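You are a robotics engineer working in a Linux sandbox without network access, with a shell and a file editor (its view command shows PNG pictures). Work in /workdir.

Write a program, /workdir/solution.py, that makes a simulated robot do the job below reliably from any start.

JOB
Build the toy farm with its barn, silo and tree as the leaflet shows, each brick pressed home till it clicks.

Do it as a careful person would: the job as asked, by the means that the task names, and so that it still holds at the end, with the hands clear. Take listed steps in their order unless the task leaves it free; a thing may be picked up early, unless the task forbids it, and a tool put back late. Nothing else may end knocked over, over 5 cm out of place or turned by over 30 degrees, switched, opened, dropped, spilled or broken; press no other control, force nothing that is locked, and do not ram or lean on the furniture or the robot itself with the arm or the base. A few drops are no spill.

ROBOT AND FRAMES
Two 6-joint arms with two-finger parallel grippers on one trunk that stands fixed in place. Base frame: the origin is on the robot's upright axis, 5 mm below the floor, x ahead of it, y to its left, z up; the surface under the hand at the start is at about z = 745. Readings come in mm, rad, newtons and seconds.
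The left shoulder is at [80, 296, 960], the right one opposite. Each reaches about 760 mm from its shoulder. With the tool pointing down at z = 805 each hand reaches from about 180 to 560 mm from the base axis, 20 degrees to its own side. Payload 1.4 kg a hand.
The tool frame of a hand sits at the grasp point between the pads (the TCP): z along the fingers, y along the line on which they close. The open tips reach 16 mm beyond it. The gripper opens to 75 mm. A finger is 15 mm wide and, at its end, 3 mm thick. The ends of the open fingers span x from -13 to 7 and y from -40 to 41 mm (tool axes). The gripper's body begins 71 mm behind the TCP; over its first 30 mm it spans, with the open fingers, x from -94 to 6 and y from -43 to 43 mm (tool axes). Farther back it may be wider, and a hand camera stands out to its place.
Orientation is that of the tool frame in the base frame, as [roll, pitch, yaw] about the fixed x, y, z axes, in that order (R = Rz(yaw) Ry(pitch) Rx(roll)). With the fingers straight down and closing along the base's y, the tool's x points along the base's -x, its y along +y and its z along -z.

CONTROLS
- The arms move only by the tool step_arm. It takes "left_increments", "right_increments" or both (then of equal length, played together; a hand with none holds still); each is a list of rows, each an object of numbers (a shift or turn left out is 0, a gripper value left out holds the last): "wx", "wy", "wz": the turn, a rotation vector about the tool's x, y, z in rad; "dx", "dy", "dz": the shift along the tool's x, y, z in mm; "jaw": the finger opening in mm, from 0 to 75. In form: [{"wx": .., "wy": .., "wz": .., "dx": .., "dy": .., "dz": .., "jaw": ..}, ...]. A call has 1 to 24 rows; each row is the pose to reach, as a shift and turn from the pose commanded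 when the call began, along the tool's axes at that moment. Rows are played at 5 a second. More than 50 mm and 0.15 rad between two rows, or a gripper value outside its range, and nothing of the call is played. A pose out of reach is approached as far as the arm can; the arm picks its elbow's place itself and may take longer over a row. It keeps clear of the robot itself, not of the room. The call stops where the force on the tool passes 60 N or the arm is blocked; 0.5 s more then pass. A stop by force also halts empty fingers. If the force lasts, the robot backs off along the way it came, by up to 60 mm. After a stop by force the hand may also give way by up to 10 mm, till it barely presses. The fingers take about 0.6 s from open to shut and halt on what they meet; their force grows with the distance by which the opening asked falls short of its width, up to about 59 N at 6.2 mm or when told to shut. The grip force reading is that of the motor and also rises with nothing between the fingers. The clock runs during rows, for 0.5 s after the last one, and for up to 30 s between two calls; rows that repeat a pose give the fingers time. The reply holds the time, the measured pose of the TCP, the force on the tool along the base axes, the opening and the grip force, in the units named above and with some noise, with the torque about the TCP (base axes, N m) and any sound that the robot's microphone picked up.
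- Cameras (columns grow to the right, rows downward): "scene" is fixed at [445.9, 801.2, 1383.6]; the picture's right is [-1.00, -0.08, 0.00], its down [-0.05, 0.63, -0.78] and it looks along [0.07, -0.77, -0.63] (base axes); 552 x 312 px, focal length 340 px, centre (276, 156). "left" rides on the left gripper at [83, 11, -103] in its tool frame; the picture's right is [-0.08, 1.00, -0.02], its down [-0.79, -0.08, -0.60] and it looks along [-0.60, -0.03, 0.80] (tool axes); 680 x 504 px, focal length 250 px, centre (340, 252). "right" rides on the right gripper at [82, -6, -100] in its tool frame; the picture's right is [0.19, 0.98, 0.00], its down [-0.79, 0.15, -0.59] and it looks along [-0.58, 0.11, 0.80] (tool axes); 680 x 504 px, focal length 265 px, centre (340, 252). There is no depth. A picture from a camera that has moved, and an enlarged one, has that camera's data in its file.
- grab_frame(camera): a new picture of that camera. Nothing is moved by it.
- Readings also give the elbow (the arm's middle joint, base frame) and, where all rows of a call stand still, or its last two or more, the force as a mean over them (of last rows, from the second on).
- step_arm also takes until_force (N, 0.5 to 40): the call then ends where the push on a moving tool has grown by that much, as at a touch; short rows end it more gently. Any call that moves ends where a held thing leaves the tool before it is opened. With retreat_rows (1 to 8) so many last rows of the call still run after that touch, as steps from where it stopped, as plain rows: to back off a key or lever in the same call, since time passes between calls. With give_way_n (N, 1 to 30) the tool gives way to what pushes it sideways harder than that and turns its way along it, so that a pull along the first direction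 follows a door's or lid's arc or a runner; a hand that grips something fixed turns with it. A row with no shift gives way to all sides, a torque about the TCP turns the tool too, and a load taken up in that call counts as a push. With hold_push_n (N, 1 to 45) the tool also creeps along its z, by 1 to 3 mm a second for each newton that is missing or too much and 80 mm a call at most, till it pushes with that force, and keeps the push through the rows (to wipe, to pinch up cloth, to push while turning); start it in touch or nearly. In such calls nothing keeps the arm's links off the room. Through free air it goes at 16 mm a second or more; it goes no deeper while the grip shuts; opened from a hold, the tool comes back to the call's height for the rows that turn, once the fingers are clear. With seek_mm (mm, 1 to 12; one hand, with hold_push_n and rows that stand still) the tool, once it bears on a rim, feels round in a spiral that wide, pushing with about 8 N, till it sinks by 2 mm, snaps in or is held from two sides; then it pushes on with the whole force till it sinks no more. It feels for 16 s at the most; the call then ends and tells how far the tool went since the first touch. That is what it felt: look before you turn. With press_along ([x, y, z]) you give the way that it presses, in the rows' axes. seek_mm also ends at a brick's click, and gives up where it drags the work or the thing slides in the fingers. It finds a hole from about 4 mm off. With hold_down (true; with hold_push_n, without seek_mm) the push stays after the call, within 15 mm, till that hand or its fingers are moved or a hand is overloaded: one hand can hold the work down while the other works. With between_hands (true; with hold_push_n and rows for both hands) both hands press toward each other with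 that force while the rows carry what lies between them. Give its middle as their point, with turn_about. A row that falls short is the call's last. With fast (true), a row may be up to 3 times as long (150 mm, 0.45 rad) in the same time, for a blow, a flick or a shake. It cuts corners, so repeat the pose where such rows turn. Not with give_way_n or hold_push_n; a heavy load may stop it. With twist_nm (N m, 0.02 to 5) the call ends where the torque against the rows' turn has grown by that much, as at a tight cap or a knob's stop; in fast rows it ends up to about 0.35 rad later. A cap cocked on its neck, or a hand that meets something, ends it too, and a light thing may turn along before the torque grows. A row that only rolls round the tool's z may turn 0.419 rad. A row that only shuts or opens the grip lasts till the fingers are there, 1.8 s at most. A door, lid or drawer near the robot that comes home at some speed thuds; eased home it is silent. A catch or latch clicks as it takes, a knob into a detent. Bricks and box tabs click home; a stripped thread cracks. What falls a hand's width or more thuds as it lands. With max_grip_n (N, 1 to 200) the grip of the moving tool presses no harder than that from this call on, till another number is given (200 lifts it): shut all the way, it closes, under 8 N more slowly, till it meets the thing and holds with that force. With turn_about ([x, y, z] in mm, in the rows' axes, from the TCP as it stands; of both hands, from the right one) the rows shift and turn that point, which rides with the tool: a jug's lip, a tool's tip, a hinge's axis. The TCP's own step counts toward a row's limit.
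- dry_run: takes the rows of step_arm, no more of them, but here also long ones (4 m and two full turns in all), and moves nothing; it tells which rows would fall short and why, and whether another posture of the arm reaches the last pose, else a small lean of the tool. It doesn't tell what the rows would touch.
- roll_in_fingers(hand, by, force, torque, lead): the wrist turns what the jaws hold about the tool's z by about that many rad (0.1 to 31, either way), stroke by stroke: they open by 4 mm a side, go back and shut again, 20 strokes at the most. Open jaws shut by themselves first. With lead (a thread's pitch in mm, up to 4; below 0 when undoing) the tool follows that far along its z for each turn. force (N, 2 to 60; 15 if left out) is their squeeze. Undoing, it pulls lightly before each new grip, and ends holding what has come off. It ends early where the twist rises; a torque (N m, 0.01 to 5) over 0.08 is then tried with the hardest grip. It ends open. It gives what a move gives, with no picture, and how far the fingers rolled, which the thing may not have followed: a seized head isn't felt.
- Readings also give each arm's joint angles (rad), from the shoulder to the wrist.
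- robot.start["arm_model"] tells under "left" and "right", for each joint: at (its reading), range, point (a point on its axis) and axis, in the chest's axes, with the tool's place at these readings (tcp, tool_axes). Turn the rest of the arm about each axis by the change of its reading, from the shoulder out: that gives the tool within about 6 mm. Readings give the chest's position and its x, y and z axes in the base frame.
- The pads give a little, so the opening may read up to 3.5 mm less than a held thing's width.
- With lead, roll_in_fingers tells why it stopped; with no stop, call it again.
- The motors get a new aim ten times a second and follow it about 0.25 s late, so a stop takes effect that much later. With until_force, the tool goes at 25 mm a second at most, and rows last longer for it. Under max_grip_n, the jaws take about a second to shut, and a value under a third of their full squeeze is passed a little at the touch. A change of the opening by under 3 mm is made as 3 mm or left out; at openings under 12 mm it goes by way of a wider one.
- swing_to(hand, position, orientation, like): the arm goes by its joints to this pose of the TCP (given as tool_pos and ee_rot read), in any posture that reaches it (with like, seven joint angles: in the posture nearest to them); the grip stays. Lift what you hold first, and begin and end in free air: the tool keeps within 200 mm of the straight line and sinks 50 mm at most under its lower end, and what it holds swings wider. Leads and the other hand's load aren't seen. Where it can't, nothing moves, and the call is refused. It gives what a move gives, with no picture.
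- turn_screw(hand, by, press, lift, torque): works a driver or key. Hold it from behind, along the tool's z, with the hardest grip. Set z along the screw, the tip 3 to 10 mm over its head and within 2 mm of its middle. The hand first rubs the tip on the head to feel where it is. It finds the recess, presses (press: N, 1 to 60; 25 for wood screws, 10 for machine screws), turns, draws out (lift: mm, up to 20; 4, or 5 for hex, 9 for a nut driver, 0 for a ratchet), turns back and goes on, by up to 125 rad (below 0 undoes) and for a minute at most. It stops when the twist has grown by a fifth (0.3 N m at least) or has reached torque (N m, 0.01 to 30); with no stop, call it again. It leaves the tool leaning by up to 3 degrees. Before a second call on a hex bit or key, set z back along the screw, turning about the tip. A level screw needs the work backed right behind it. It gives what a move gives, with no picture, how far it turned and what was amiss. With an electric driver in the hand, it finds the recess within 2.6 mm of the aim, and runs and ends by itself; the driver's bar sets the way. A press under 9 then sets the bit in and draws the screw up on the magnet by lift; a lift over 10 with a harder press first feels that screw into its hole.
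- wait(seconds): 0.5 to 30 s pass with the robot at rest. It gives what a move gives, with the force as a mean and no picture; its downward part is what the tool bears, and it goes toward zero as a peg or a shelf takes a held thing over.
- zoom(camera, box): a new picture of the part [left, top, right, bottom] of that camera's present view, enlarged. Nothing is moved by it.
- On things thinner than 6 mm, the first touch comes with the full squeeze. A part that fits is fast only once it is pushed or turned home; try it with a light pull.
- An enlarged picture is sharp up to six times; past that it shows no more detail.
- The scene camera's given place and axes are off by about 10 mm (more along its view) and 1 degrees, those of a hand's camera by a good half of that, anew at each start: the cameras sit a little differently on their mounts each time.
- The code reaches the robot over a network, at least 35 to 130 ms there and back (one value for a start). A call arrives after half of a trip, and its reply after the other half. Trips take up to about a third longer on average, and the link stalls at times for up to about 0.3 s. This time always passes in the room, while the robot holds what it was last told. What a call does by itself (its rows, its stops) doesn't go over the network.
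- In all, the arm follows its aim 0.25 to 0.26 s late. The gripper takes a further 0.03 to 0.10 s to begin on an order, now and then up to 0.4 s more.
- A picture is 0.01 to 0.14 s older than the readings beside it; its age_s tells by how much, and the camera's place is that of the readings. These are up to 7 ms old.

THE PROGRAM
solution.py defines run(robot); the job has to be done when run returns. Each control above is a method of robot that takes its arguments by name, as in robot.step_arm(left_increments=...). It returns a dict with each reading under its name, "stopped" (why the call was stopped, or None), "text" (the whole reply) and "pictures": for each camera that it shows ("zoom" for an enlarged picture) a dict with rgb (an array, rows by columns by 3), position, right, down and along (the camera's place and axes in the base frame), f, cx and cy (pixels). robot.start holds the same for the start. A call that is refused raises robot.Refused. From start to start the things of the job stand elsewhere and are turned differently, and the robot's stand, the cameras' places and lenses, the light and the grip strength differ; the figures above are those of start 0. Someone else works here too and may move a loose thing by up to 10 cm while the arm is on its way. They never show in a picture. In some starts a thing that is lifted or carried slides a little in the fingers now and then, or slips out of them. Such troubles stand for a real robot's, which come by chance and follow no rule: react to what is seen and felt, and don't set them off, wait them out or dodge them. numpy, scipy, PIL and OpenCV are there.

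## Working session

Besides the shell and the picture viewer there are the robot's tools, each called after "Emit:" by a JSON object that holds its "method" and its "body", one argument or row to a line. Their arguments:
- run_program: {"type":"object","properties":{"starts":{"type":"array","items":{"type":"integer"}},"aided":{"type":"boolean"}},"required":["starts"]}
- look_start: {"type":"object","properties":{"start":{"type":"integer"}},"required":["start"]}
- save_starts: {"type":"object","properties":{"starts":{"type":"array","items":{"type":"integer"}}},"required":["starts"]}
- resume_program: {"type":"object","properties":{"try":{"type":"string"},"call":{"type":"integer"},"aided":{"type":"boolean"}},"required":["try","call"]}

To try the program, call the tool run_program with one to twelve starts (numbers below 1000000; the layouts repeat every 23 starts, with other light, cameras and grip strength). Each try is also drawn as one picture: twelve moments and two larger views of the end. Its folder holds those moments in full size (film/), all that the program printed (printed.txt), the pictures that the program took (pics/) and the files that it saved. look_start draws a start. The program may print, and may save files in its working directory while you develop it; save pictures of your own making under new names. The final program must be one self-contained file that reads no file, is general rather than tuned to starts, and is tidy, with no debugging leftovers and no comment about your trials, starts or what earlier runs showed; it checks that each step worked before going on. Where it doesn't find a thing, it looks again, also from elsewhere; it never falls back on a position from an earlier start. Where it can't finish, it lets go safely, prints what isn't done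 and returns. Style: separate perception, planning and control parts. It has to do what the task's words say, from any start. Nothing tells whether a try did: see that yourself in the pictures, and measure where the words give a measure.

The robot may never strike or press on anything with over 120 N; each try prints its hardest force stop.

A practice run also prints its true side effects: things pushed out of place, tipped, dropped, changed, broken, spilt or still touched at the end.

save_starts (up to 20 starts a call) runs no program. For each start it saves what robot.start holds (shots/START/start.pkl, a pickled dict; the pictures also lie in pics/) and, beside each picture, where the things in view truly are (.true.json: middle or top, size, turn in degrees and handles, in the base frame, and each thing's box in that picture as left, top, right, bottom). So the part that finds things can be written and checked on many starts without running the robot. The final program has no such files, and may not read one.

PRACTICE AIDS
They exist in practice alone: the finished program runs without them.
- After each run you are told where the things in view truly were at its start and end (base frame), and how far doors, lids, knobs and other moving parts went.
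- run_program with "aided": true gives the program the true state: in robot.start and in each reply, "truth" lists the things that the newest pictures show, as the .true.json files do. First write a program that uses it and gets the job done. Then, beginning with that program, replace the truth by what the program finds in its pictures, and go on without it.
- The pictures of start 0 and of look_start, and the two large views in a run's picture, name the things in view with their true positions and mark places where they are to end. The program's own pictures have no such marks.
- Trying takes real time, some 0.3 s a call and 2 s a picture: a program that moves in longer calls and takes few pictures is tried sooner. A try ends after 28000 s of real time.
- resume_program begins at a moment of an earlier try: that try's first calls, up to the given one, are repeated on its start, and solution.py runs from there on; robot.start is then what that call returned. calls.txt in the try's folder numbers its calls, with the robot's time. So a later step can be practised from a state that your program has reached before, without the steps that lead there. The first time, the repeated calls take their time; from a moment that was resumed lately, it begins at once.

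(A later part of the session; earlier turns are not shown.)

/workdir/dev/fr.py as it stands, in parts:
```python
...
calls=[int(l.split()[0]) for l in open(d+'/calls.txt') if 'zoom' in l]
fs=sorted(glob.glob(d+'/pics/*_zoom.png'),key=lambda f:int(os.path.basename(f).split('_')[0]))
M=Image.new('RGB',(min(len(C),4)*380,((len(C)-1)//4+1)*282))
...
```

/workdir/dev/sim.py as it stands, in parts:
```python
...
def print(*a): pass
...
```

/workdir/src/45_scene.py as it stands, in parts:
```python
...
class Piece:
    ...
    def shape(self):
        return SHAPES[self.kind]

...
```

Emit:
{"method": "run_program", "body": {
  "starts": [286,287,288,289,290,291,292,293,294,295,296,297]
}}

```text
start 286: the program ran to its end; ended at 1209 s after 997 calls; force stops 0; side effects: none; picture: runs/054_start286/film.png
truly, at the start (base frame, mm): beige base plate middle [470.0, 88.0, 748.0], turned -173.0 degrees; red two-by-three brick middle [502.0, -147.0, 755.0], turned 68.0 degrees; red two-by-three brick middle [462.0, -230.0, 755.0], turned 179.0 degrees; yellow two-by-two brick middle [421.0, 333.0, 755.0], turned 22.0 degrees; red two-by-three brick middle [534.0, -270.0, 755.0], turned -62.0 degrees; red two-by-three brick middle [624.0, 222.0, 755.0], turned -73.0 degrees; white three-by-six building plate middle [325.0, 245.0, 748.0], turned 93.0 degrees; red two-by-three brick middle [513.0, 290.0, 755.0], turned -10.0 degrees; grey two-by-three sloped brick middle [429.0, 454.0, 755.0], turned -111.0 degrees; grey two-by-three sloped brick middle [624.0, 366.0, 755.0], turned 174.0 degrees; grey two-by-three sloped brick middle [677.0, -63.0, 755.0], turned -14.0 degrees; grey two-by-three sloped brick middle [325.0, 348.0, 755.0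], turned -31.0 degrees; white two-by-three building tile middle [569.0, 504.0, 746.0], turned 15.0 degrees; blue round brick middle [324.0, -9.0, 755.0], turned -41.0 degrees; white round brick middle [627.0, 116.0, 755.0], turned 2.0 degrees; blue round brick middle [499.0, -35.0, 755.0], turned 132.0 degrees
truly, at the end (base frame, mm): beige base plate middle [434.0, 108.0, 748.0], turned -173.0 degrees; red two-by-three brick middle [436.0, 85.0, 761.0], turned 97.0 degrees; red two-by-three brick middle [468.0, 88.0, 806.0], turned -83.0 degrees; yellow two-by-two brick middle [469.0, 80.0, 761.0], turned 7.0 degrees; red two-by-three brick middle [436.0, 85.0, 780.0], turned -83.0 degrees; red two-by-three brick middle [500.0, 92.0, 781.0], turned -83.0 degrees; white three-by-six building plate middle [468.0, 88.0, 793.0], turned -173.0 degrees; red two-by-three brick middle [500.0, 92.0, 761.0], turned -83.0 degrees; grey two-by-three sloped brick middle [436.0, 85.0, 806.0], turned -173.0 degrees; grey two-by-three sloped brick middle [484.0, 90.0, 825.0], turned 7.0 degrees; grey two-by-three sloped brick middle [452.0, 87.0, 825.0], turned -173.0 degrees; grey two-by-three sloped brick middle [500.0, 92.0, 806.0], turned 7.0 degrees; white two-by-three building tile middle [468.0, 88.0, 836.0], turned -83.0 degrees; blue round brick middle [374.0, 69.0, 761.0], turned -83.0 degrees; white round brick middle [373.0, 69.0, 819.0], turned 7.0 degrees; blue round brick middle [373.0, 69.0, 800.0], turned -173.0 degrees
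The farm is built.

start 287: the program ran to its end; ended at 1066 s after 895 calls; force stops 0; side effects: none; picture: runs/054_start287/film.png
truly, at the start (base frame, mm): beige base plate middle [444.0, 62.0, 740.0], turned 20.0 degrees; red two-by-three brick middle [216.0, 471.0, 746.0], turned 97.0 degrees; red two-by-three brick middle [314.0, 297.0, 746.0], turned -92.0 degrees; yellow two-by-two brick middle [300.0, 381.0, 746.0], turned -106.0 degrees; red two-by-three brick middle [584.0, -4.0, 746.0], turned -159.0 degrees; red two-by-three brick middle [451.0, -307.0, 746.0], turned -105.0 degrees; white three-by-six building plate middle [347.0, 544.0, 740.0], turned -32.0 degrees; red two-by-three brick middle [251.0, 205.0, 746.0], turned 115.0 degrees; grey two-by-three sloped brick middle [437.0, -227.0, 746.0], turned 45.0 degrees; grey two-by-three sloped brick middle [618.0, -82.0, 746.0], turned 63.0 degrees; grey two-by-three sloped brick middle [521.0, -107.0, 746.0], turned 146.0 degrees; grey two-by-three sloped brick middle [638.0, -157.0, 746.0], turned 163.0 degrees; white two-by-three building tile middle [446.0, 502.0, 738.0], turned -81.0 degrees; blue round brick middle [351.0, 246.0, 746.0], turned -29.0 degrees; white round brick middle [303.0, 103.0, 746.0], turned 172.0 degrees; blue round brick middle [261.0, 319.0, 746.0], turned 144.0 degrees
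truly, at the end (base frame, mm): beige base plate middle [444.0, 63.0, 740.0], turned 20.0 degrees; red two-by-three brick middle [452.0, 40.0, 772.0], turned 110.0 degrees; red two-by-three brick middle [512.0, 62.0, 753.0], turned 110.0 degrees; yellow two-by-two brick middle [485.0, 44.0, 753.0], turned -160.0 degrees; red two-by-three brick middle [482.0, 51.0, 798.0], turned 110.0 degrees; red two-by-three brick middle [452.0, 40.0, 753.0], turned -70.0 degrees; white three-by-six building plate middle [482.0, 51.0, 785.0], turned 20.0 degrees; red two-by-three brick middle [512.0, 62.0, 772.0], turned 110.0 degrees; grey two-by-three sloped brick middle [512.0, 62.0, 798.0], turned 20.0 degrees; grey two-by-three sloped brick middle [467.0, 46.0, 817.0], turned -160.0 degrees; grey two-by-three sloped brick middle [452.0, 40.0, 798.0], turned -160.0 degrees; grey two-by-three sloped brick middle [497.0, 57.0, 817.0], turned 20.0 degrees; white two-by-three building tile middle [482.0, 51.0, 827.0], turned -70.0 degrees; blue round brick middle [395.0, 11.0, 753.0], turned -70.0 degrees; white round brick middle [394.0, 11.0, 810.0], turned -160.0 degrees; blue round brick middle [395.0, 11.0, 791.0], turned 20.0 degrees
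Setback: the red brick is not between the fingers.
The farm is built.

start 288: the program ran to its end; ended at 983 s after 820 calls; force stops 0; side effects: none; picture: runs/054_start288/film.png
truly, at the start (base frame, mm): beige base plate middle [391.0, -2.0, 741.0], turned 18.0 degrees; red two-by-three brick middle [531.0, -186.0, 747.0], turned 60.0 degrees; red two-by-three brick middle [559.0, 120.0, 747.0], turned -118.0 degrees; yellow two-by-two brick middle [581.0, -13.0, 747.0], turned -26.0 degrees; red two-by-three brick middle [364.0, 144.0, 747.0], turned -77.0 degrees; red two-by-three brick middle [256.0, 425.0, 747.0], turned -63.0 degrees; white three-by-six building plate middle [412.0, 374.0, 741.0], turned -86.0 degrees; red two-by-three brick middle [604.0, 477.0, 747.0], turned -25.0 degrees; grey two-by-three sloped brick middle [437.0, -332.0, 747.0], turned 96.0 degrees; grey two-by-three sloped brick middle [302.0, 528.0, 747.0], turned 107.0 degrees; grey two-by-three sloped brick middle [581.0, -133.0, 747.0], turned 61.0 degrees; grey two-by-three sloped brick middle [430.0, -241.0, 747.0], turned 45.0 degrees; white two-by-three building tile middle [557.0, 279.0, 739.0], turned 35.0 degrees; blue round brick middle [418.0, 498.0, 747.0], turned 176.0 degrees; white round brick middle [575.0, 181.0, 747.0], turned -38.0 degrees; blue round brick middle [505.0, 31.0, 747.0], turned 23.0 degrees
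truly, at the end (base frame, mm): beige base plate middle [388.0, -2.0, 741.0], turned 18.0 degrees; red two-by-three brick middle [456.0, -5.0, 754.0], turned 108.0 degrees; red two-by-three brick middle [456.0, -5.0, 773.0], turned -72.0 degrees; yellow two-by-two brick middle [428.0, -22.0, 754.0], turned -72.0 degrees; red two-by-three brick middle [395.0, -25.0, 754.0], turned -72.0 degrees; red two-by-three brick middle [395.0, -25.0, 773.0], turned -72.0 degrees; white three-by-six building plate middle [426.0, -15.0, 786.0], turned -162.0 degrees; red two-by-three brick middle [426.0, -15.0, 799.0], turned 108.0 degrees; grey two-by-three sloped brick middle [395.0, -25.0, 799.0], turned -162.0 degrees; grey two-by-three sloped brick middle [410.0, -20.0, 818.0], turned -162.0 degrees; grey two-by-three sloped brick middle [441.0, -10.0, 818.0], turned 18.0 degrees; grey two-by-three sloped brick middle [456.0, -5.0, 798.0], turned 18.0 degrees; white two-by-three building tile middle [426.0, -15.0, 828.0], turned -72.0 degrees; blue round brick middle [337.0, -53.0, 754.0], turned 108.0 degrees; white round brick middle [337.0, -53.0, 811.0], turned -72.0 degrees; blue round brick middle [337.0, -53.0, 792.0], turned -72.0 degrees
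The farm is built.

start 289: the program ran to its end; ended at 923 s after 746 calls; force stops 0; side effects: none; picture: runs/054_start289/film.png
truly, at the start (base frame, mm): beige base plate middle [517.0, 16.0, 748.0], turned -5.0 degrees; red two-by-three brick middle [545.0, 295.0, 755.0], turned -11.0 degrees; red two-by-three brick middle [542.0, 432.0, 755.0], turned 2.0 degrees; yellow two-by-two brick middle [315.0, 520.0, 755.0], turned 23.0 degrees; red two-by-three brick middle [381.0, 64.0, 755.0], turned -166.0 degrees; red two-by-three brick middle [592.0, -143.0, 755.0], turned -12.0 degrees; white three-by-six building plate middle [403.0, 190.0, 748.0], turned -92.0 degrees; red two-by-three brick middle [470.0, -105.0, 755.0], turned 106.0 degrees; grey two-by-three sloped brick middle [424.0, 322.0, 755.0], turned 136.0 degrees; grey two-by-three sloped brick middle [510.0, 224.0, 755.0], turned -84.0 degrees; grey two-by-three sloped brick middle [442.0, -255.0, 755.0], turned -173.0 degrees; grey two-by-three sloped brick middle [281.0, 370.0, 755.0], turned 16.0 degrees; white two-by-three building tile middle [658.0, 436.0, 746.0], turned 118.0 degrees; blue round brick middle [312.0, 23.0, 755.0], turned -168.0 degrees; white round brick middle [572.0, -210.0, 755.0], turned -117.0 degrees; blue round brick middle [466.0, 367.0, 755.0], turned 14.0 degrees
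truly, at the end (base frame, mm): beige base plate middle [419.0, 32.0, 748.0], turned -5.0 degrees; red two-by-three brick middle [358.0, 62.0, 780.0], turned -95.0 degrees; red two-by-three brick middle [421.0, 56.0, 780.0], turned -95.0 degrees; yellow two-by-two brick middle [390.0, 67.0, 761.0], turned -5.0 degrees; red two-by-three brick middle [421.0, 56.0, 761.0], turned -95.0 degrees; red two-by-three brick middle [389.0, 59.0, 806.0], turned -95.0 degrees; white three-by-six building plate middle [389.0, 59.0, 793.0], turned -5.0 degrees; red two-by-three brick middle [358.0, 62.0, 761.0], turned 85.0 degrees; grey two-by-three sloped brick middle [374.0, 61.0, 825.0], turned 175.0 degrees; grey two-by-three sloped brick middle [421.0, 56.0, 806.0], turned -5.0 degrees; grey two-by-three sloped brick middle [358.0, 62.0, 806.0], turned 175.0 degrees; grey two-by-three sloped brick middle [405.0, 58.0, 825.0], turned -5.0 degrees; white two-by-three building tile middle [390.0, 59.0, 836.0], turned 85.0 degrees; blue round brick middle [486.0, 58.0, 800.0], turned 175.0 degrees; white round brick middle [486.0, 58.0, 780.0], turned -95.0 degrees; blue round brick middle [486.0, 58.0, 761.0], turned -5.0 degrees
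The farm is built.

start 290: the program ran to its end; ended at 1055 s after 889 calls; force stops 0; side effects: none; picture: runs/054_start290/film.png
truly, at the start (base frame, mm): beige base plate middle [405.0, -33.0, 744.0], turned -159.0 degrees; red two-by-three brick middle [330.0, -448.0, 750.0], turned 153.0 degrees; red two-by-three brick middle [563.0, 26.0, 750.0], turned -34.0 degrees; yellow two-by-two brick middle [551.0, -497.0, 750.0], turned 141.0 degrees; red two-by-three brick middle [567.0, -37.0, 750.0], turned -43.0 degrees; red two-by-three brick middle [493.0, 269.0, 750.0], turned 106.0 degrees; white three-by-six building plate middle [376.0, 151.0, 744.0], turned -74.0 degrees; red two-by-three brick middle [511.0, -295.0, 750.0], turned 2.0 degrees; grey two-by-three sloped brick middle [442.0, -518.0, 750.0], turned 134.0 degrees; grey two-by-three sloped brick middle [701.0, 338.0, 750.0], turned 115.0 degrees; grey two-by-three sloped brick middle [471.0, -191.0, 750.0], turned -64.0 degrees; grey two-by-three sloped brick middle [568.0, 228.0, 750.0], turned 47.0 degrees; white two-by-three building tile middle [687.0, 213.0, 742.0], turned 136.0 degrees; blue round brick middle [509.0, -382.0, 750.0], turned 155.0 degrees; white round brick middle [615.0, 63.0, 750.0], turned -91.0 degrees; blue round brick middle [550.0, 120.0, 750.0], turned -154.0 degrees
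truly, at the end (base frame, mm): beige base plate middle [404.0, -32.0, 744.0], turned -160.0 degrees; red two-by-three brick middle [443.0, -43.0, 802.0], turned -70.0 degrees; red two-by-three brick middle [413.0, -54.0, 776.0], turned -70.0 degrees; red two-by-three brick middle [413.0, -54.0, 757.0], turned 110.0 degrees; white three-by-six building plate middle [443.0, -43.0, 789.0], turned 20.0 degrees; red two-by-three brick middle [473.0, -32.0, 757.0], turned -70.0 degrees; grey two-by-three sloped brick middle [413.0, -54.0, 802.0], turned -160.0 degrees; grey two-by-three sloped brick middle [428.0, -49.0, 821.0], turned -160.0 degrees; grey two-by-three sloped brick middle [473.0, -32.0, 802.0], turned 20.0 degrees; grey two-by-three sloped brick middle [458.0, -38.0, 821.0], turned 20.0 degrees; white two-by-three building tile middle [443.0, -43.0, 832.0], turned 110.0 degrees; blue round brick middle [356.0, -84.0, 795.0], turned -160.0 degrees; white round brick middle [356.0, -84.0, 814.0], turned -160.0 degrees; blue round brick middle [355.0, -84.0, 757.0], turned -160.0 degrees; white round brick middle [355.0, -84.0, 776.0], turned -70.0 degrees; grey round brick middle [356.0, -83.0, 834.0], turned 20.0 degrees
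The farm is built.

start 291: the program ran to its end; ended at 1027 s after 819 calls; force stops 0; side effects: none; picture: runs/054_start291/film.png
truly, at the start (base frame, mm): beige base plate middle [533.0, 53.0, 753.0], turned 174.0 degrees; red two-by-three brick middle [554.0, 173.0, 760.0], turned 2.0 degrees; red two-by-three brick middle [378.0, 173.0, 760.0], turned 138.0 degrees; yellow two-by-two brick middle [373.0, 99.0, 760.0], turned 88.0 degrees; red two-by-three brick middle [531.0, -187.0, 760.0], turned 45.0 degrees; red two-by-three brick middle [640.0, -164.0, 760.0], turned 128.0 degrees; white three-by-six building plate middle [663.0, 106.0, 753.0], turned 78.0 degrees; red two-by-three brick middle [387.0, -264.0, 760.0], turned -62.0 degrees; grey two-by-three sloped brick middle [378.0, 283.0, 760.0], turned -170.0 degrees; grey two-by-three sloped brick middle [360.0, -38.0, 760.0], turned 147.0 degrees; grey two-by-three sloped brick middle [496.0, -72.0, 760.0], turned -179.0 degrees; grey two-by-three sloped brick middle [410.0, 424.0, 760.0], turned 166.0 degrees; white two-by-three building tile middle [565.0, 554.0, 751.0], turned 36.0 degrees; blue round brick middle [304.0, 141.0, 760.0], turned -123.0 degrees; white round brick middle [676.0, 204.0, 760.0], turned 145.0 degrees; blue round brick middle [618.0, 435.0, 760.0], turned 77.0 degrees
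truly, at the end (base frame, mm): beige base plate middle [415.0, 65.0, 753.0], turned 174.0 degrees; red two-by-three brick middle [418.0, 89.0, 766.0], turned -96.0 degrees; red two-by-three brick middle [354.0, 97.0, 766.0], turned 84.0 degrees; yellow two-by-two brick middle [387.0, 101.0, 766.0], turned 174.0 degrees; red two-by-three brick middle [354.0, 96.0, 785.0], turned 84.0 degrees; red two-by-three brick middle [386.0, 93.0, 811.0], turned -96.0 degrees; white three-by-six building plate middle [386.0, 93.0, 798.0], turned 174.0 degrees; red two-by-three brick middle [418.0, 89.0, 785.0], turned 84.0 degrees; grey two-by-three sloped brick middle [418.0, 89.0, 811.0], turned -6.0 degrees; grey two-by-three sloped brick middle [354.0, 96.0, 811.0], turned 174.0 degrees; grey two-by-three sloped brick middle [402.0, 91.0, 830.0], turned -6.0 degrees; grey two-by-three sloped brick middle [370.0, 95.0, 830.0], turned 174.0 degrees; white two-by-three building tile middle [386.0, 93.0, 841.0], turned -96.0 degrees; blue round brick middle [482.0, 90.0, 766.0], turned -96.0 degrees; white round brick middle [482.0, 90.0, 824.0], turned 173.0 degrees; blue round brick middle [482.0, 90.0, 805.0], turned -7.0 degrees
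The farm is built.

start 292: the program ran to its end; ended at 1449 s after 1022 calls; force stops 0; side effects: none; picture: runs/054_start292/film.png
truly, at the start (base frame, mm): beige base plate middle [506.0, -135.0, 747.0], turned -102.0 degrees; red two-by-three brick middle [517.0, -359.0, 753.0], turned -80.0 degrees; red two-by-three brick middle [379.0, -113.0, 753.0], turned -132.0 degrees; yellow two-by-two brick middle [475.0, -256.0, 753.0], turned 145.0 degrees; red two-by-three brick middle [535.0, 231.0, 753.0], turned 38.0 degrees; red two-by-three brick middle [474.0, 311.0, 753.0], turned 148.0 degrees; white three-by-six building plate middle [673.0, 197.0, 747.0], turned 70.0 degrees; red two-by-three brick middle [359.0, 53.0, 753.0], turned -88.0 degrees; grey two-by-three sloped brick middle [304.0, -167.0, 753.0], turned -137.0 degrees; grey two-by-three sloped brick middle [453.0, -434.0, 753.0], turned -1.0 degrees; grey two-by-three sloped brick middle [355.0, 208.0, 753.0], turned 13.0 degrees; grey two-by-three sloped brick middle [374.0, -334.0, 753.0], turned 133.0 degrees; white two-by-three building tile middle [519.0, 119.0, 744.0], turned -87.0 degrees; blue round brick middle [276.0, -486.0, 753.0], turned -31.0 degrees; white round brick middle [603.0, 352.0, 753.0], turned -35.0 degrees; blue round brick middle [288.0, -75.0, 753.0], turned 171.0 degrees
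truly, at the end (base frame, mm): beige base plate middle [427.0, -138.0, 747.0], turned -107.0 degrees; red two-by-three brick middle [450.0, -145.0, 759.0], turned -17.0 degrees; red two-by-three brick middle [469.0, -84.0, 779.0], turned 163.0 degrees; yellow two-by-two brick middle [467.0, -116.0, 759.0], turned 163.0 degrees; red two-by-three brick middle [460.0, -114.0, 804.0], turned -17.0 degrees; red two-by-three brick middle [450.0, -145.0, 779.0], turned -17.0 degrees; white three-by-six building plate middle [460.0, -114.0, 791.0], turned 73.0 degrees; red two-by-three brick middle [469.0, -84.0, 759.0], turned 163.0 degrees; grey two-by-three sloped brick middle [465.0, -99.0, 823.0], turned 73.0 degrees; grey two-by-three sloped brick middle [469.0, -84.0, 804.0], turned 73.0 degrees; grey two-by-three sloped brick middle [455.0, -129.0, 823.0], turned -107.0 degrees; grey two-by-three sloped brick middle [450.0, -145.0, 804.0], turned -107.0 degrees; white two-by-three building tile middle [460.0, -114.0, 834.0], turned 163.0 degrees; blue round brick middle [439.0, -208.0, 798.0], turned -17.0 degrees; white round brick middle [438.0, -208.0, 817.0], turned 163.0 degrees; blue round brick middle [439.0, -208.0, 760.0], turned 73.0 degrees
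Setback: the grey slope is not where it was.
Setback: the green brick is not where it was.
The farm is built.

start 293: the program ran to its end; ended at 1257 s after 1000 calls; force stops 0; side effects: none; picture: runs/054_start293/film.png
truly, at the start (base frame, mm): beige base plate middle [542.0, 104.0, 748.0], turned -72.0 degrees; red two-by-three brick middle [443.0, -148.0, 754.0], turned -29.0 degrees; red two-by-three brick middle [457.0, -351.0, 754.0], turned -128.0 degrees; yellow two-by-two brick middle [615.0, 234.0, 754.0], turned 151.0 degrees; red two-by-three brick middle [402.0, -253.0, 754.0], turned 93.0 degrees; red two-by-three brick middle [630.0, -52.0, 754.0], turned -20.0 degrees; white three-by-six building plate middle [405.0, 318.0, 748.0], turned -17.0 degrees; red two-by-three brick middle [649.0, -278.0, 754.0], turned -149.0 degrees; grey two-by-three sloped brick middle [430.0, -4.0, 754.0], turned 51.0 degrees; grey two-by-three sloped brick middle [659.0, 10.0, 754.0], turned -16.0 degrees; grey two-by-three sloped brick middle [478.0, -241.0, 754.0], turned -11.0 degrees; grey two-by-three sloped brick middle [700.0, 454.0, 754.0], turned -8.0 degrees; white two-by-three building tile middle [378.0, 488.0, 746.0], turned -129.0 degrees; blue round brick middle [407.0, 385.0, 754.0], turned -4.0 degrees; white round brick middle [497.0, 375.0, 754.0], turned 40.0 degrees; blue round brick middle [605.0, 527.0, 754.0], turned 68.0 degrees
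truly, at the end (base frame, mm): beige base plate middle [453.0, 143.0, 748.0], turned -74.0 degrees; red two-by-three brick middle [458.0, 211.0, 780.0], turned 16.0 degrees; red two-by-three brick middle [476.0, 149.0, 761.0], turned -164.0 degrees; yellow two-by-two brick middle [474.0, 182.0, 761.0], turned 16.0 degrees; red two-by-three brick middle [458.0, 211.0, 761.0], turned -164.0 degrees; red two-by-three brick middle [467.0, 180.0, 805.0], turned 16.0 degrees; white three-by-six building plate middle [467.0, 180.0, 793.0], turned -74.0 degrees; red two-by-three brick middle [476.0, 149.0, 780.0], turned -164.0 degrees; grey two-by-three sloped brick middle [458.0, 211.0, 805.0], turned 106.0 degrees; grey two-by-three sloped brick middle [471.0, 165.0, 825.0], turned -74.0 degrees; grey two-by-three sloped brick middle [476.0, 149.0, 805.0], turned -74.0 degrees; grey two-by-three sloped brick middle [462.0, 195.0, 825.0], turned 106.0 degrees; white two-by-three building tile middle [467.0, 180.0, 835.0], turned -164.0 degrees; blue round brick middle [502.0, 90.0, 761.0], turned -74.0 degrees; white round brick middle [501.0, 90.0, 780.0], turned 16.0 degrees; blue round brick middle [501.0, 90.0, 799.0], turned 16.0 degrees
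Setback: the yellow brick is not where it was.
The farm is built.

start 294: the program ran to its end; ended at 1026 s after 834 calls; force stops 0; side effects: none; picture: runs/054_start294/film.png
truly, at the start (base frame, mm): beige base plate middle [412.0, 127.0, 738.0], turned 17.0 degrees; red two-by-three brick middle [242.0, 414.0, 744.0], turned -64.0 degrees; red two-by-three brick middle [506.0, -79.0, 744.0], turned 108.0 degrees; yellow two-by-two brick middle [565.0, -35.0, 744.0], turned 11.0 degrees; red two-by-three brick middle [452.0, -210.0, 744.0], turned -90.0 degrees; red two-by-three brick middle [327.0, 508.0, 744.0], turned 89.0 degrees; white three-by-six building plate middle [329.0, 326.0, 738.0], turned 24.0 degrees; red two-by-three brick middle [603.0, 171.0, 744.0], turned -136.0 degrees; grey two-by-three sloped brick middle [462.0, -139.0, 744.0], turned 106.0 degrees; grey two-by-three sloped brick middle [351.0, -84.0, 744.0], turned 37.0 degrees; grey two-by-three sloped brick middle [375.0, -166.0, 744.0], turned 158.0 degrees; grey two-by-three sloped brick middle [412.0, 548.0, 744.0], turned 17.0 degrees; white two-by-three building tile middle [447.0, 275.0, 736.0], turned -90.0 degrees; blue round brick middle [640.0, -7.0, 744.0], turned 23.0 degrees; white round brick middle [389.0, 267.0, 744.0], turned 170.0 degrees; blue round brick middle [479.0, 475.0, 744.0], turned 74.0 degrees
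truly, at the end (base frame, mm): beige base plate middle [410.0, 130.0, 738.0], turned 18.0 degrees; red two-by-three brick middle [448.0, 116.0, 795.0], turned 108.0 degrees; red two-by-three brick middle [417.0, 107.0, 750.0], turned 108.0 degrees; yellow two-by-two brick middle [450.0, 109.0, 751.0], turned 18.0 degrees; red two-by-three brick middle [417.0, 107.0, 770.0], turned -72.0 degrees; red two-by-three brick middle [478.0, 126.0, 750.0], turned 108.0 degrees; white three-by-six building plate middle [448.0, 116.0, 782.0], turned 18.0 degrees; red two-by-three brick middle [478.0, 126.0, 770.0], turned -72.0 degrees; grey two-by-three sloped brick middle [433.0, 111.0, 815.0], turned -162.0 degrees; grey two-by-three sloped brick middle [417.0, 107.0, 795.0], turned -162.0 degrees; grey two-by-three sloped brick middle [463.0, 121.0, 814.0], turned 18.0 degrees; grey two-by-three sloped brick middle [478.0, 126.0, 795.0], turned 18.0 degrees; white two-by-three building tile middle [448.0, 116.0, 825.0], turned -72.0 degrees; blue round brick middle [359.0, 80.0, 789.0], turned 18.0 degrees; white round brick middle [359.0, 80.0, 770.0], turned 108.0 degrees; blue round brick middle [359.0, 80.0, 750.0], turned 18.0 degrees
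The farm is built.

start 295: the program ran to its end; ended at 973 s after 758 calls; force stops 0; side effects: none; picture: runs/054_start295/film.png
truly, at the start (base frame, mm): beige base plate middle [418.0, 108.0, 749.0], turned -94.0 degrees; red two-by-three brick middle [529.0, -98.0, 756.0], turned -102.0 degrees; red two-by-three brick middle [372.0, 358.0, 756.0], turned -158.0 degrees; yellow two-by-two brick middle [458.0, -154.0, 756.0], turned 21.0 degrees; red two-by-three brick middle [291.0, -256.0, 756.0], turned -66.0 degrees; red two-by-three brick middle [577.0, 226.0, 756.0], turned 101.0 degrees; white three-by-six building plate middle [464.0, 458.0, 749.0], turned 95.0 degrees; red two-by-three brick middle [367.0, -255.0, 756.0], turned -178.0 degrees; grey two-by-three sloped brick middle [324.0, 584.0, 756.0], turned 120.0 degrees; grey two-by-three sloped brick middle [565.0, 121.0, 756.0], turned -127.0 degrees; grey two-by-three sloped brick middle [392.0, 285.0, 756.0], turned 3.0 degrees; grey two-by-three sloped brick middle [309.0, -9.0, 756.0], turned -131.0 degrees; white two-by-three building tile middle [323.0, 227.0, 747.0], turned -68.0 degrees; blue round brick middle [409.0, -28.0, 756.0], turned -47.0 degrees; white round brick middle [418.0, -301.0, 756.0], turned 136.0 degrees; blue round brick middle [626.0, -292.0, 756.0], turned -39.0 degrees
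truly, at the end (base frame, mm): beige base plate middle [417.0, 108.0, 749.0], turned -94.0 degrees; red two-by-three brick middle [441.0, 106.0, 781.0], turned -4.0 degrees; red two-by-three brick middle [446.0, 170.0, 762.0], turned 176.0 degrees; yellow two-by-two brick middle [451.0, 138.0, 762.0], turned -4.0 degrees; red two-by-three brick middle [446.0, 170.0, 781.0], turned 176.0 degrees; red two-by-three brick middle [441.0, 106.0, 762.0], turned -4.0 degrees; white three-by-six building plate middle [443.0, 138.0, 794.0], turned -94.0 degrees; red two-by-three brick middle [443.0, 138.0, 807.0], turned 176.0 degrees; grey two-by-three sloped brick middle [444.0, 154.0, 826.0], turned 86.0 degrees; grey two-by-three sloped brick middle [442.0, 122.0, 826.0], turned -94.0 degrees; grey two-by-three sloped brick middle [441.0, 106.0, 807.0], turned -94.0 degrees; grey two-by-three sloped brick middle [446.0, 170.0, 807.0], turned 86.0 degrees; white two-by-three building tile middle [443.0, 138.0, 837.0], turned -4.0 degrees; blue round brick middle [444.0, 42.0, 762.0], turned -4.0 degrees; white round brick middle [444.0, 42.0, 820.0], turned 176.0 degrees; blue round brick middle [444.0, 42.0, 801.0], turned -4.0 degrees
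The farm is built.

start 296: the program ran to its end; ended at 1033 s after 830 calls; force stops 0; side effects: none; picture: runs/054_start296/film.png
truly, at the start (base frame, mm): beige base plate middle [454.0, 151.0, 749.0], turned 9.0 degrees; red two-by-three brick middle [405.0, 602.0, 755.0], turned -136.0 degrees; red two-by-three brick middle [627.0, 172.0, 755.0], turned -27.0 degrees; yellow two-by-two brick middle [446.0, -338.0, 755.0], turned -76.0 degrees; red two-by-three brick middle [605.0, 347.0, 755.0], turned -177.0 degrees; red two-by-three brick middle [429.0, 457.0, 755.0], turned 2.0 degrees; white three-by-six building plate middle [760.0, 457.0, 749.0], turned -39.0 degrees; red two-by-three brick middle [378.0, -96.0, 755.0], turned -34.0 degrees; grey two-by-three sloped brick middle [455.0, 32.0, 755.0], turned -55.0 degrees; grey two-by-three sloped brick middle [571.0, 498.0, 755.0], turned 67.0 degrees; grey two-by-three sloped brick middle [373.0, -164.0, 755.0], turned 9.0 degrees; grey two-by-three sloped brick middle [557.0, -178.0, 755.0], turned -18.0 degrees; white two-by-three building tile middle [712.0, 278.0, 747.0], turned 6.0 degrees; blue round brick middle [451.0, -32.0, 755.0], turned 159.0 degrees; white round brick middle [743.0, 367.0, 755.0], turned 41.0 degrees; blue round brick middle [630.0, -45.0, 755.0], turned -78.0 degrees
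truly, at the end (base frame, mm): beige base plate middle [457.0, 144.0, 749.0], turned 9.0 degrees; red two-by-three brick middle [524.0, 131.0, 781.0], turned -81.0 degrees; red two-by-three brick middle [493.0, 126.0, 807.0], turned 99.0 degrees; red two-by-three brick middle [461.0, 121.0, 781.0], turned 99.0 degrees; red two-by-three brick middle [524.0, 131.0, 762.0], turned -81.0 degrees; white three-by-six building plate middle [493.0, 126.0, 794.0], turned 9.0 degrees; red two-by-three brick middle [461.0, 121.0, 762.0], turned 99.0 degrees; grey two-by-three sloped brick middle [524.0, 131.0, 806.0], turned 9.0 degrees; grey two-by-three sloped brick middle [509.0, 128.0, 826.0], turned 9.0 degrees; grey two-by-three sloped brick middle [461.0, 121.0, 807.0], turned -171.0 degrees; grey two-by-three sloped brick middle [477.0, 123.0, 826.0], turned -171.0 degrees; white two-by-three building tile middle [493.0, 125.0, 836.0], turned -81.0 degrees; blue round brick middle [399.0, 103.0, 762.0], turned -171.0 degrees; white round brick middle [399.0, 103.0, 819.0], turned 9.0 degrees; blue round brick middle [399.0, 103.0, 800.0], turned -81.0 degrees; white round brick middle [399.0, 103.0, 781.0], turned 99.0 degrees
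The farm is built.

start 297: the program ran to its end; ended at 1081 s after 877 calls; force stops 0; side effects: none; picture: runs/054_start297/film.png
truly, at the start (base frame, mm): beige base plate middle [409.0, -100.0, 745.0], turned 124.0 degrees; red two-by-three brick middle [331.0, -431.0, 751.0], turned 140.0 degrees; red two-by-three brick middle [533.0, -528.0, 751.0], turned -75.0 degrees; yellow two-by-two brick middle [448.0, 388.0, 751.0], turned -18.0 degrees; red two-by-three brick middle [319.0, 122.0, 751.0], turned -23.0 degrees; red two-by-three brick middle [379.0, 235.0, 751.0], turned -18.0 degrees; white three-by-six building plate middle [551.0, 396.0, 745.0], turned -161.0 degrees; red two-by-three brick middle [582.0, 327.0, 751.0], turned -161.0 degrees; grey two-by-three sloped brick middle [501.0, 185.0, 751.0], turned -60.0 degrees; grey two-by-three sloped brick middle [473.0, -389.0, 751.0], turned -163.0 degrees; grey two-by-three sloped brick middle [594.0, -83.0, 751.0], turned -160.0 degrees; grey two-by-three sloped brick middle [400.0, -454.0, 751.0], turned -19.0 degrees; white two-by-three building tile middle [330.0, 305.0, 743.0], turned -128.0 degrees; blue round brick middle [498.0, -292.0, 751.0], turned -102.0 degrees; white round brick middle [409.0, -271.0, 751.0], turned -123.0 degrees; blue round brick middle [307.0, -214.0, 751.0], turned 104.0 degrees
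truly, at the end (base frame, mm): beige base plate middle [405.0, -100.0, 745.0], turned 123.0 degrees; red two-by-three brick middle [425.0, -87.0, 758.0], turned 33.0 degrees; red two-by-three brick middle [425.0, -87.0, 777.0], turned 33.0 degrees; yellow two-by-two brick middle [414.0, -56.0, 758.0], turned -57.0 degrees; red two-by-three brick middle [390.0, -34.0, 758.0], turned 33.0 degrees; red two-by-three brick middle [390.0, -34.0, 777.0], turned 33.0 degrees; white three-by-six building plate middle [408.0, -60.0, 790.0], turned 123.0 degrees; red two-by-three brick middle [408.0, -60.0, 803.0], turned -147.0 degrees; grey two-by-three sloped brick middle [416.0, -74.0, 822.0], turned -57.0 degrees; grey two-by-three sloped brick middle [390.0, -34.0, 803.0], turned 123.0 degrees; grey two-by-three sloped brick middle [399.0, -47.0, 822.0], turned 123.0 degrees; grey two-by-three sloped brick middle [425.0, -87.0, 803.0], turned -57.0 degrees; white two-by-three building tile middle [408.0, -60.0, 833.0], turned -147.0 degrees; blue round brick middle [467.0, -136.0, 796.0], turned -147.0 degrees; white round brick middle [467.0, -136.0, 777.0], turned -147.0 degrees; blue round brick middle [467.0, -136.0, 758.0], turned 33.0 degrees
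Setback: the red brick is not where it was.
The farm is built.
```

```bash
cd /workdir && python - <<'E'
import glob,cv2,numpy as np
ims=[]
for d in sorted(glob.glob('runs/054_start*')):
    z=sorted(glob.glob(d+'/pics/*_zoom.png'),key=lambda p:int(p.split('/')[-1].split('_')[0]))
    im=cv2.imread(z[-1]); print(d,z[-1].split('/')[-1],im.shape)
    s=min(480/im.shape[1],380/im.shape[0]); im=cv2.resize(im,None,fx=s,fy=s,interpolation=cv2.INTER_AREA)
    c=np.zeros((380,480,3),np.uint8); c[:im.shape[0],:im.shape[1]]=im[:380,:480]
    cv2.putText(c,d[-3:],(5,22),0,0.8,(0,255,255),2); ims.append(c)
cv2.imwrite('view/mosaic054.png',np.vstack([np.hstack(ims[i:i+4]) for i in range(0,12,4)]))
E
for d in runs/054_start*; do echo $d; cat $d/printed.txt; done; ls runs/054_start287 runs/054_start287/film
```

```text
runs/054_start286 1054_zoom.png (504, 680, 3)
runs/054_start287 949_zoom.png (504, 680, 3)
runs/054_start288 873_zoom.png (504, 680, 3)
runs/054_start289 798_zoom.png (504, 680, 3)
runs/054_start290 944_zoom.png (504, 680, 3)
runs/054_start291 873_zoom.png (504, 680, 3)
runs/054_start292 1081_zoom.png (504, 680, 3)
runs/054_start293 1058_zoom.png (504, 680, 3)
runs/054_start294 889_zoom.png (504, 680, 3)
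runs/054_start295 811_zoom.png (504, 680, 3)
runs/054_start296 884_zoom.png (504, 680, 3)
runs/054_start297 932_zoom.png (504, 680, 3)
runs/054_start286
The farm is built.
runs/054_start287
Setback: the red brick is not between the fingers.
The farm is built.
runs/054_start288
The farm is built.
runs/054_start289
The farm is built.
runs/054_start290
The farm is built.
runs/054_start291
The farm is built.
runs/054_start292
Setback: the grey slope is not where it was.
Setback: the green brick is not where it was.
The farm is built.
runs/054_start293
Setback: the yellow brick is not where it was.
The farm is built.
runs/054_start294
The farm is built.
runs/054_start295
The farm is built.
runs/054_start296
The farm is built.
runs/054_start297
Setback: the red brick is not where it was.
The farm is built.
runs/054_start287:
calls.txt
film
film.png
pics
printed.txt
solution.py

runs/054_start287/film:
00_0s.png
01_41s.png
02_82s.png
03_129s.png
04_187s.png
05_269s.png
06_333s.png
07_467s.png
08_645s.png
09_795s.png
10_932s.png
11_1066s.png
```

View /workdir/view/mosaic054.png

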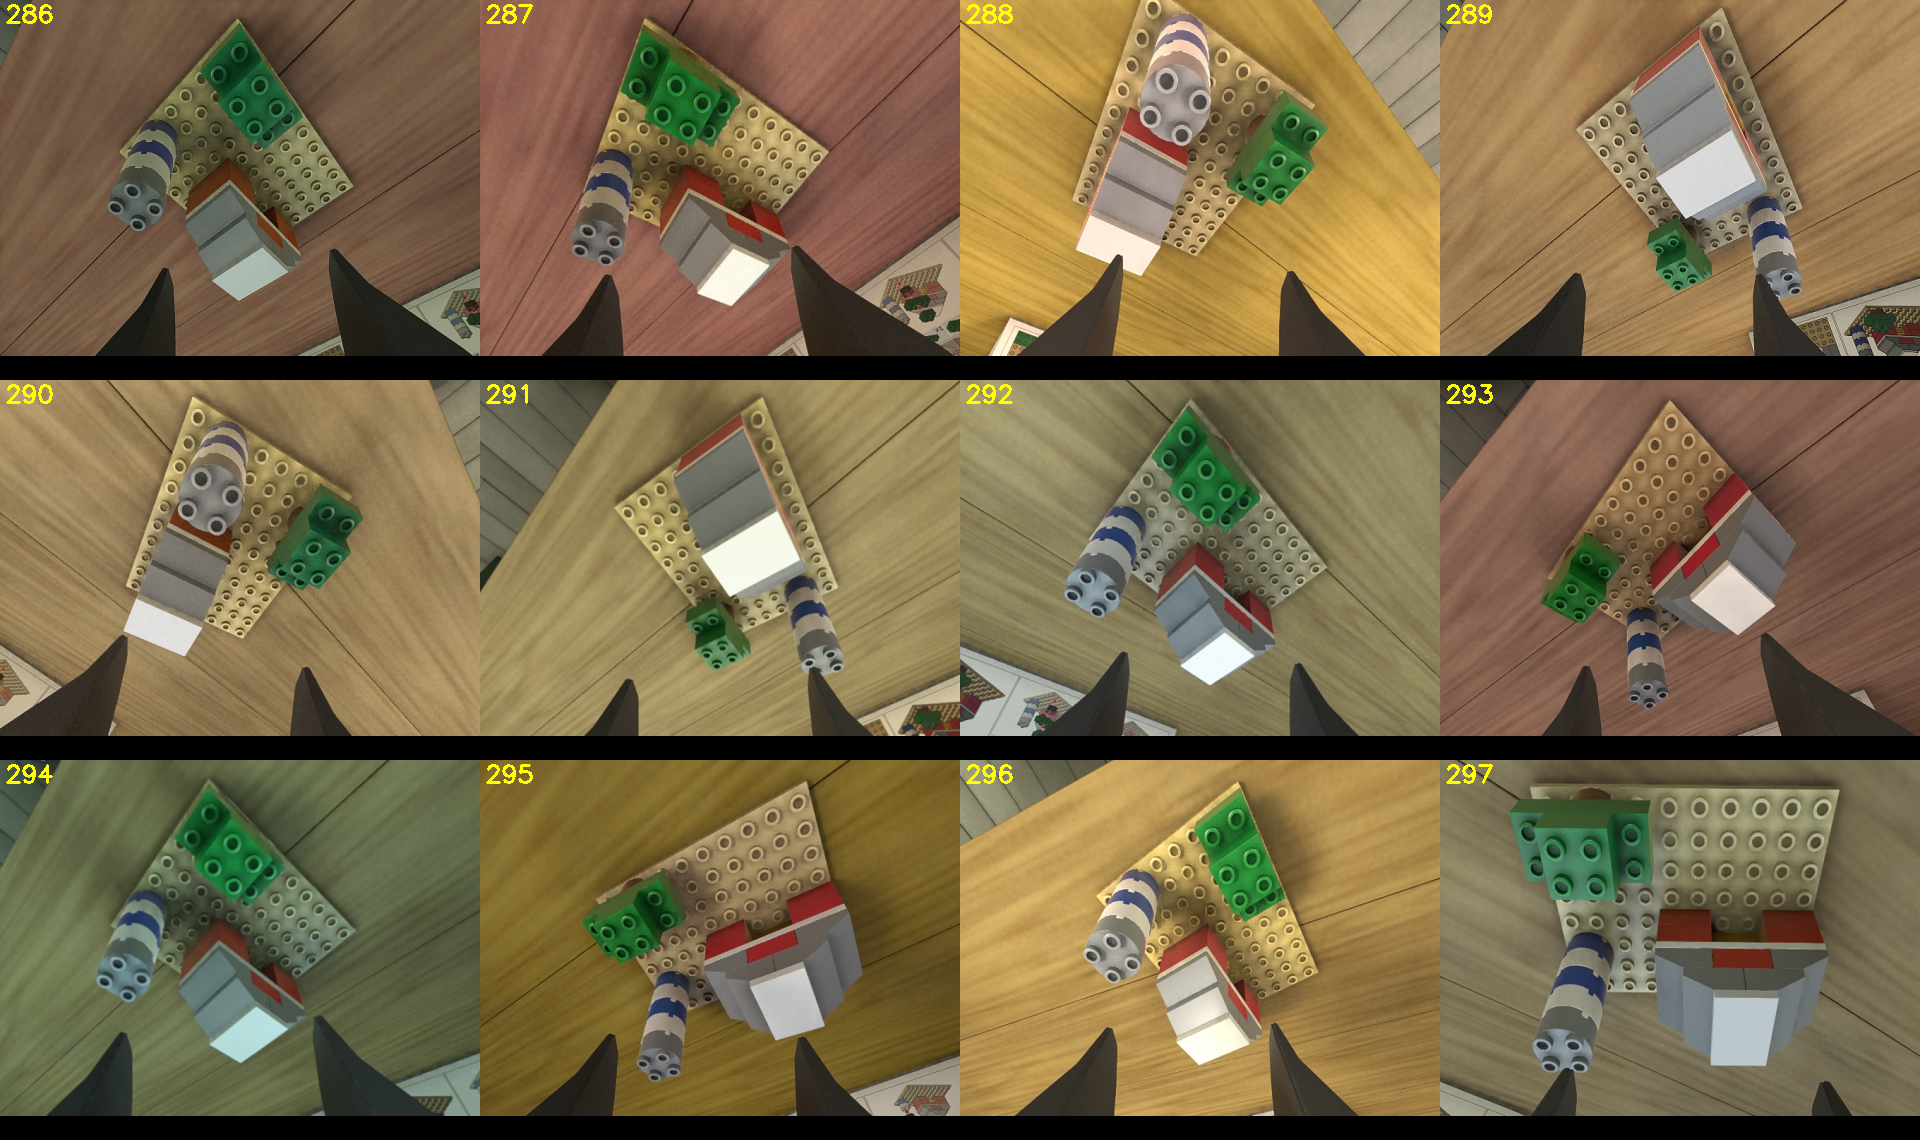

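```bash
cd /workdir && head -5 runs/054_start287/calls.txt | cut -c1-400; grep -n "not between the fingers" -B25 solution.py | sed -n 1,70p; cat dev/fr.py
```

```text
1 0.8 s swing_to
2 1.6 s swing_to
3 5.0 s step_arm
4 7.2 s step_arm
5 8.0 s step_arm
2341-    def all_home(self):
2342-        return not self.press_again and not self.ear.open_joints
2343-
2344-    def approach(self, arm, piece, grasp):
2345-        """Goes to above a piece and makes sure that it still lies as planned, with room for the fingers."""
2346-        scene, planned, opening = self.scene, piece.place, grasp.opening()
2347-        self.scout.go(arm, raised(planned @ grasp.grip, grasp.hover), opening)
2348-        view = arm.look(disc(piece.middle, piece.shape.radius + 45))
2349-        scene.sight_pieces(view)
2350-        if piece in scene.pieces:
2351-            scene.sight_piece(arm, view, piece)
2352-        gap = pose_gap(planned, piece.place)
2353-        turn = wrap(gap[5], piece.shape.period)
2354-        piece.place = piece.place @ flat_pose(0, 0, 0, turn - gap[5])
2355-        if piece not in scene.pieces or norm(gap[:2]) > 10 or abs(turn) > 8 * DEG:
2356-            raise Setback(f"the {piece.kind} is not where it was")
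2357-        if hand_clearance(scene, arm, [piece.place @ grasp.grip], opening, ignore=[piece]) < -2:
2358-            raise Setback(f"there is no room to take the {piece.kind}")
2359-
2360-    def pick(self, arm, piece, grasp):
2361-        shape = piece.shape
2362-        self.approach(arm, piece, grasp)
2363-        arm.settle(raised(piece.place @ grasp.grip, 22), grasp.room / 4.5, 5, 3)
2364-        arm.move(raised(piece.place @ grasp.grip, 1.5 if shape.height > PLATE_HEIGHT else 3))
2365-        if not self.scene.sight_piece(arm, arm.look(apply(piece.place, shape.outline)), piece):
2366:            raise Setback(f"the {piece.kind} is not between the fingers")
"""fr.py RUN CALL...: the zoom pictures taken at or before these calls"""
import sys,glob,os
from PIL import Image, ImageDraw
d='/workdir/runs/'+sys.argv[1]; C=list(map(int,sys.argv[2:]))
calls=[int(l.split()[0]) for l in open(d+'/calls.txt') if 'zoom' in l]
fs=sorted(glob.glob(d+'/pics/*_zoom.png'),key=lambda f:int(os.path.basename(f).split('_')[0]))
M=Image.new('RGB',(min(len(C),4)*380,((len(C)-1)//4+1)*282))
for k,c in enumerate(C):
    i=max(i for i,x in enumerate(calls) if x<=c); im=Image.open(fs[i]).convert('RGB').resize((380,282),Image.LANCZOS); ImageDraw.Draw(im).text((3,3),str(calls[i]),fill=(0,0,255)); M.paste(im,(k%4*380,k//4*282))
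M.save('/workdir/view/a.png')
```

View /workdir/runs/054_start287/film.png

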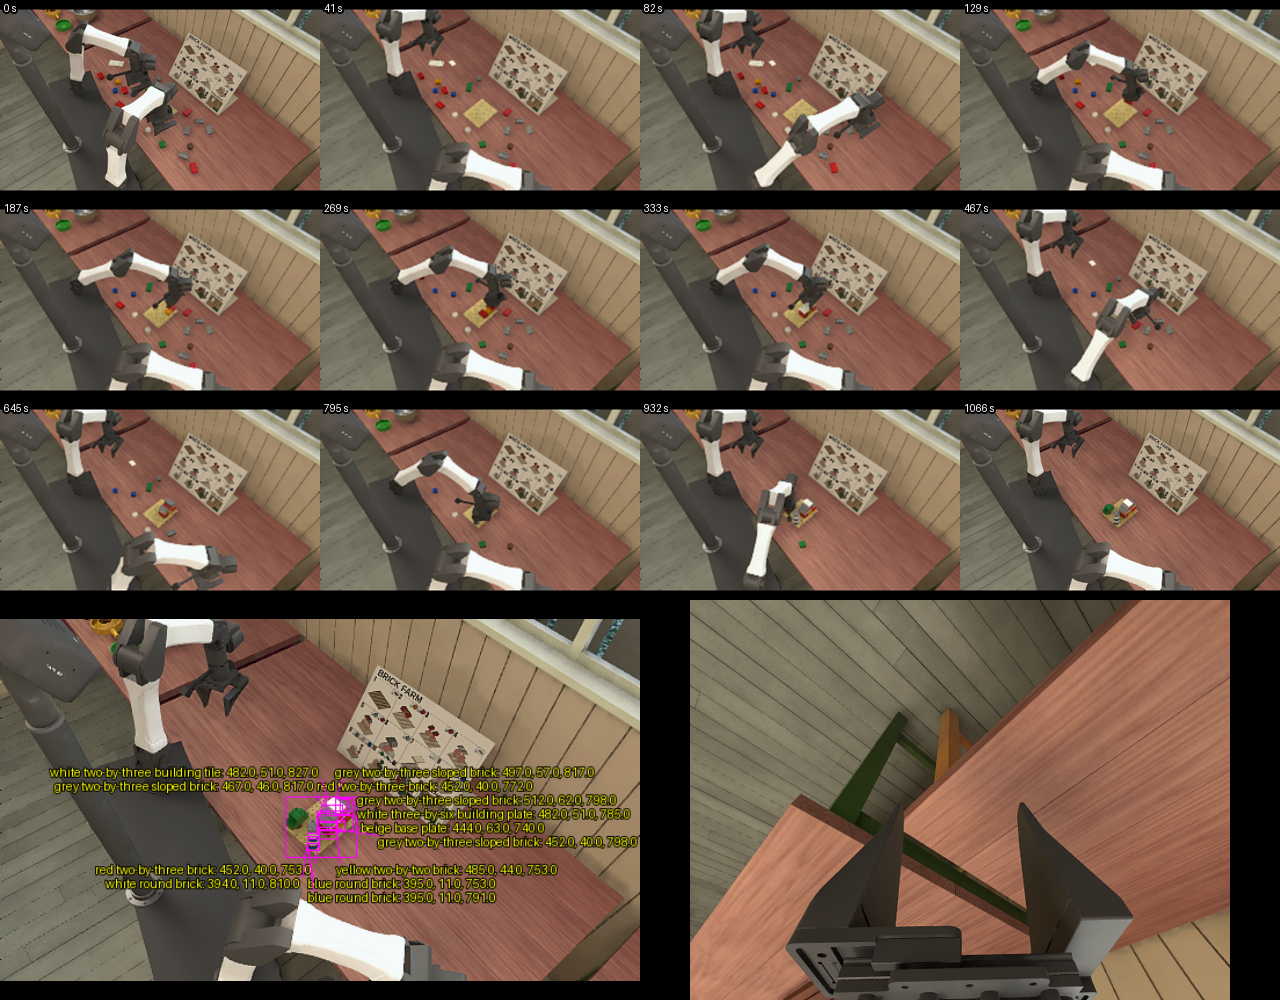

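```bash
cd /workdir && python - <<'E'
import glob,os
from PIL import Image, ImageDraw
d='runs/054_start287'
L=[l.split() for l in open(d+'/calls.txt') if 'zoom' in l]
fs=sorted(glob.glob(d+'/pics/*_zoom.png'),key=lambda f:int(os.path.basename(f).split('_')[0]))
print(len(L),len(fs))
sel=[(l,f) for l,f in zip(L,fs) if 55<float(l[1])<420]
print(len(sel))
W,H,N=150,111,13
M=Image.new('RGB',(N*W,((len(sel)-1)//N+1)*H))
for k,(l,f) in enumerate(sel):
    im=Image.open(f).convert('RGB').resize((W,H),Image.LANCZOS); ImageDraw.Draw(im).text((3,3),l[0],fill=(255,255,0)); M.paste(im,(k%N*W,k//N*H))
M.save('view/a.png'); print(M.size)
E
```

```text
239 239
97
(1950, 888)
```

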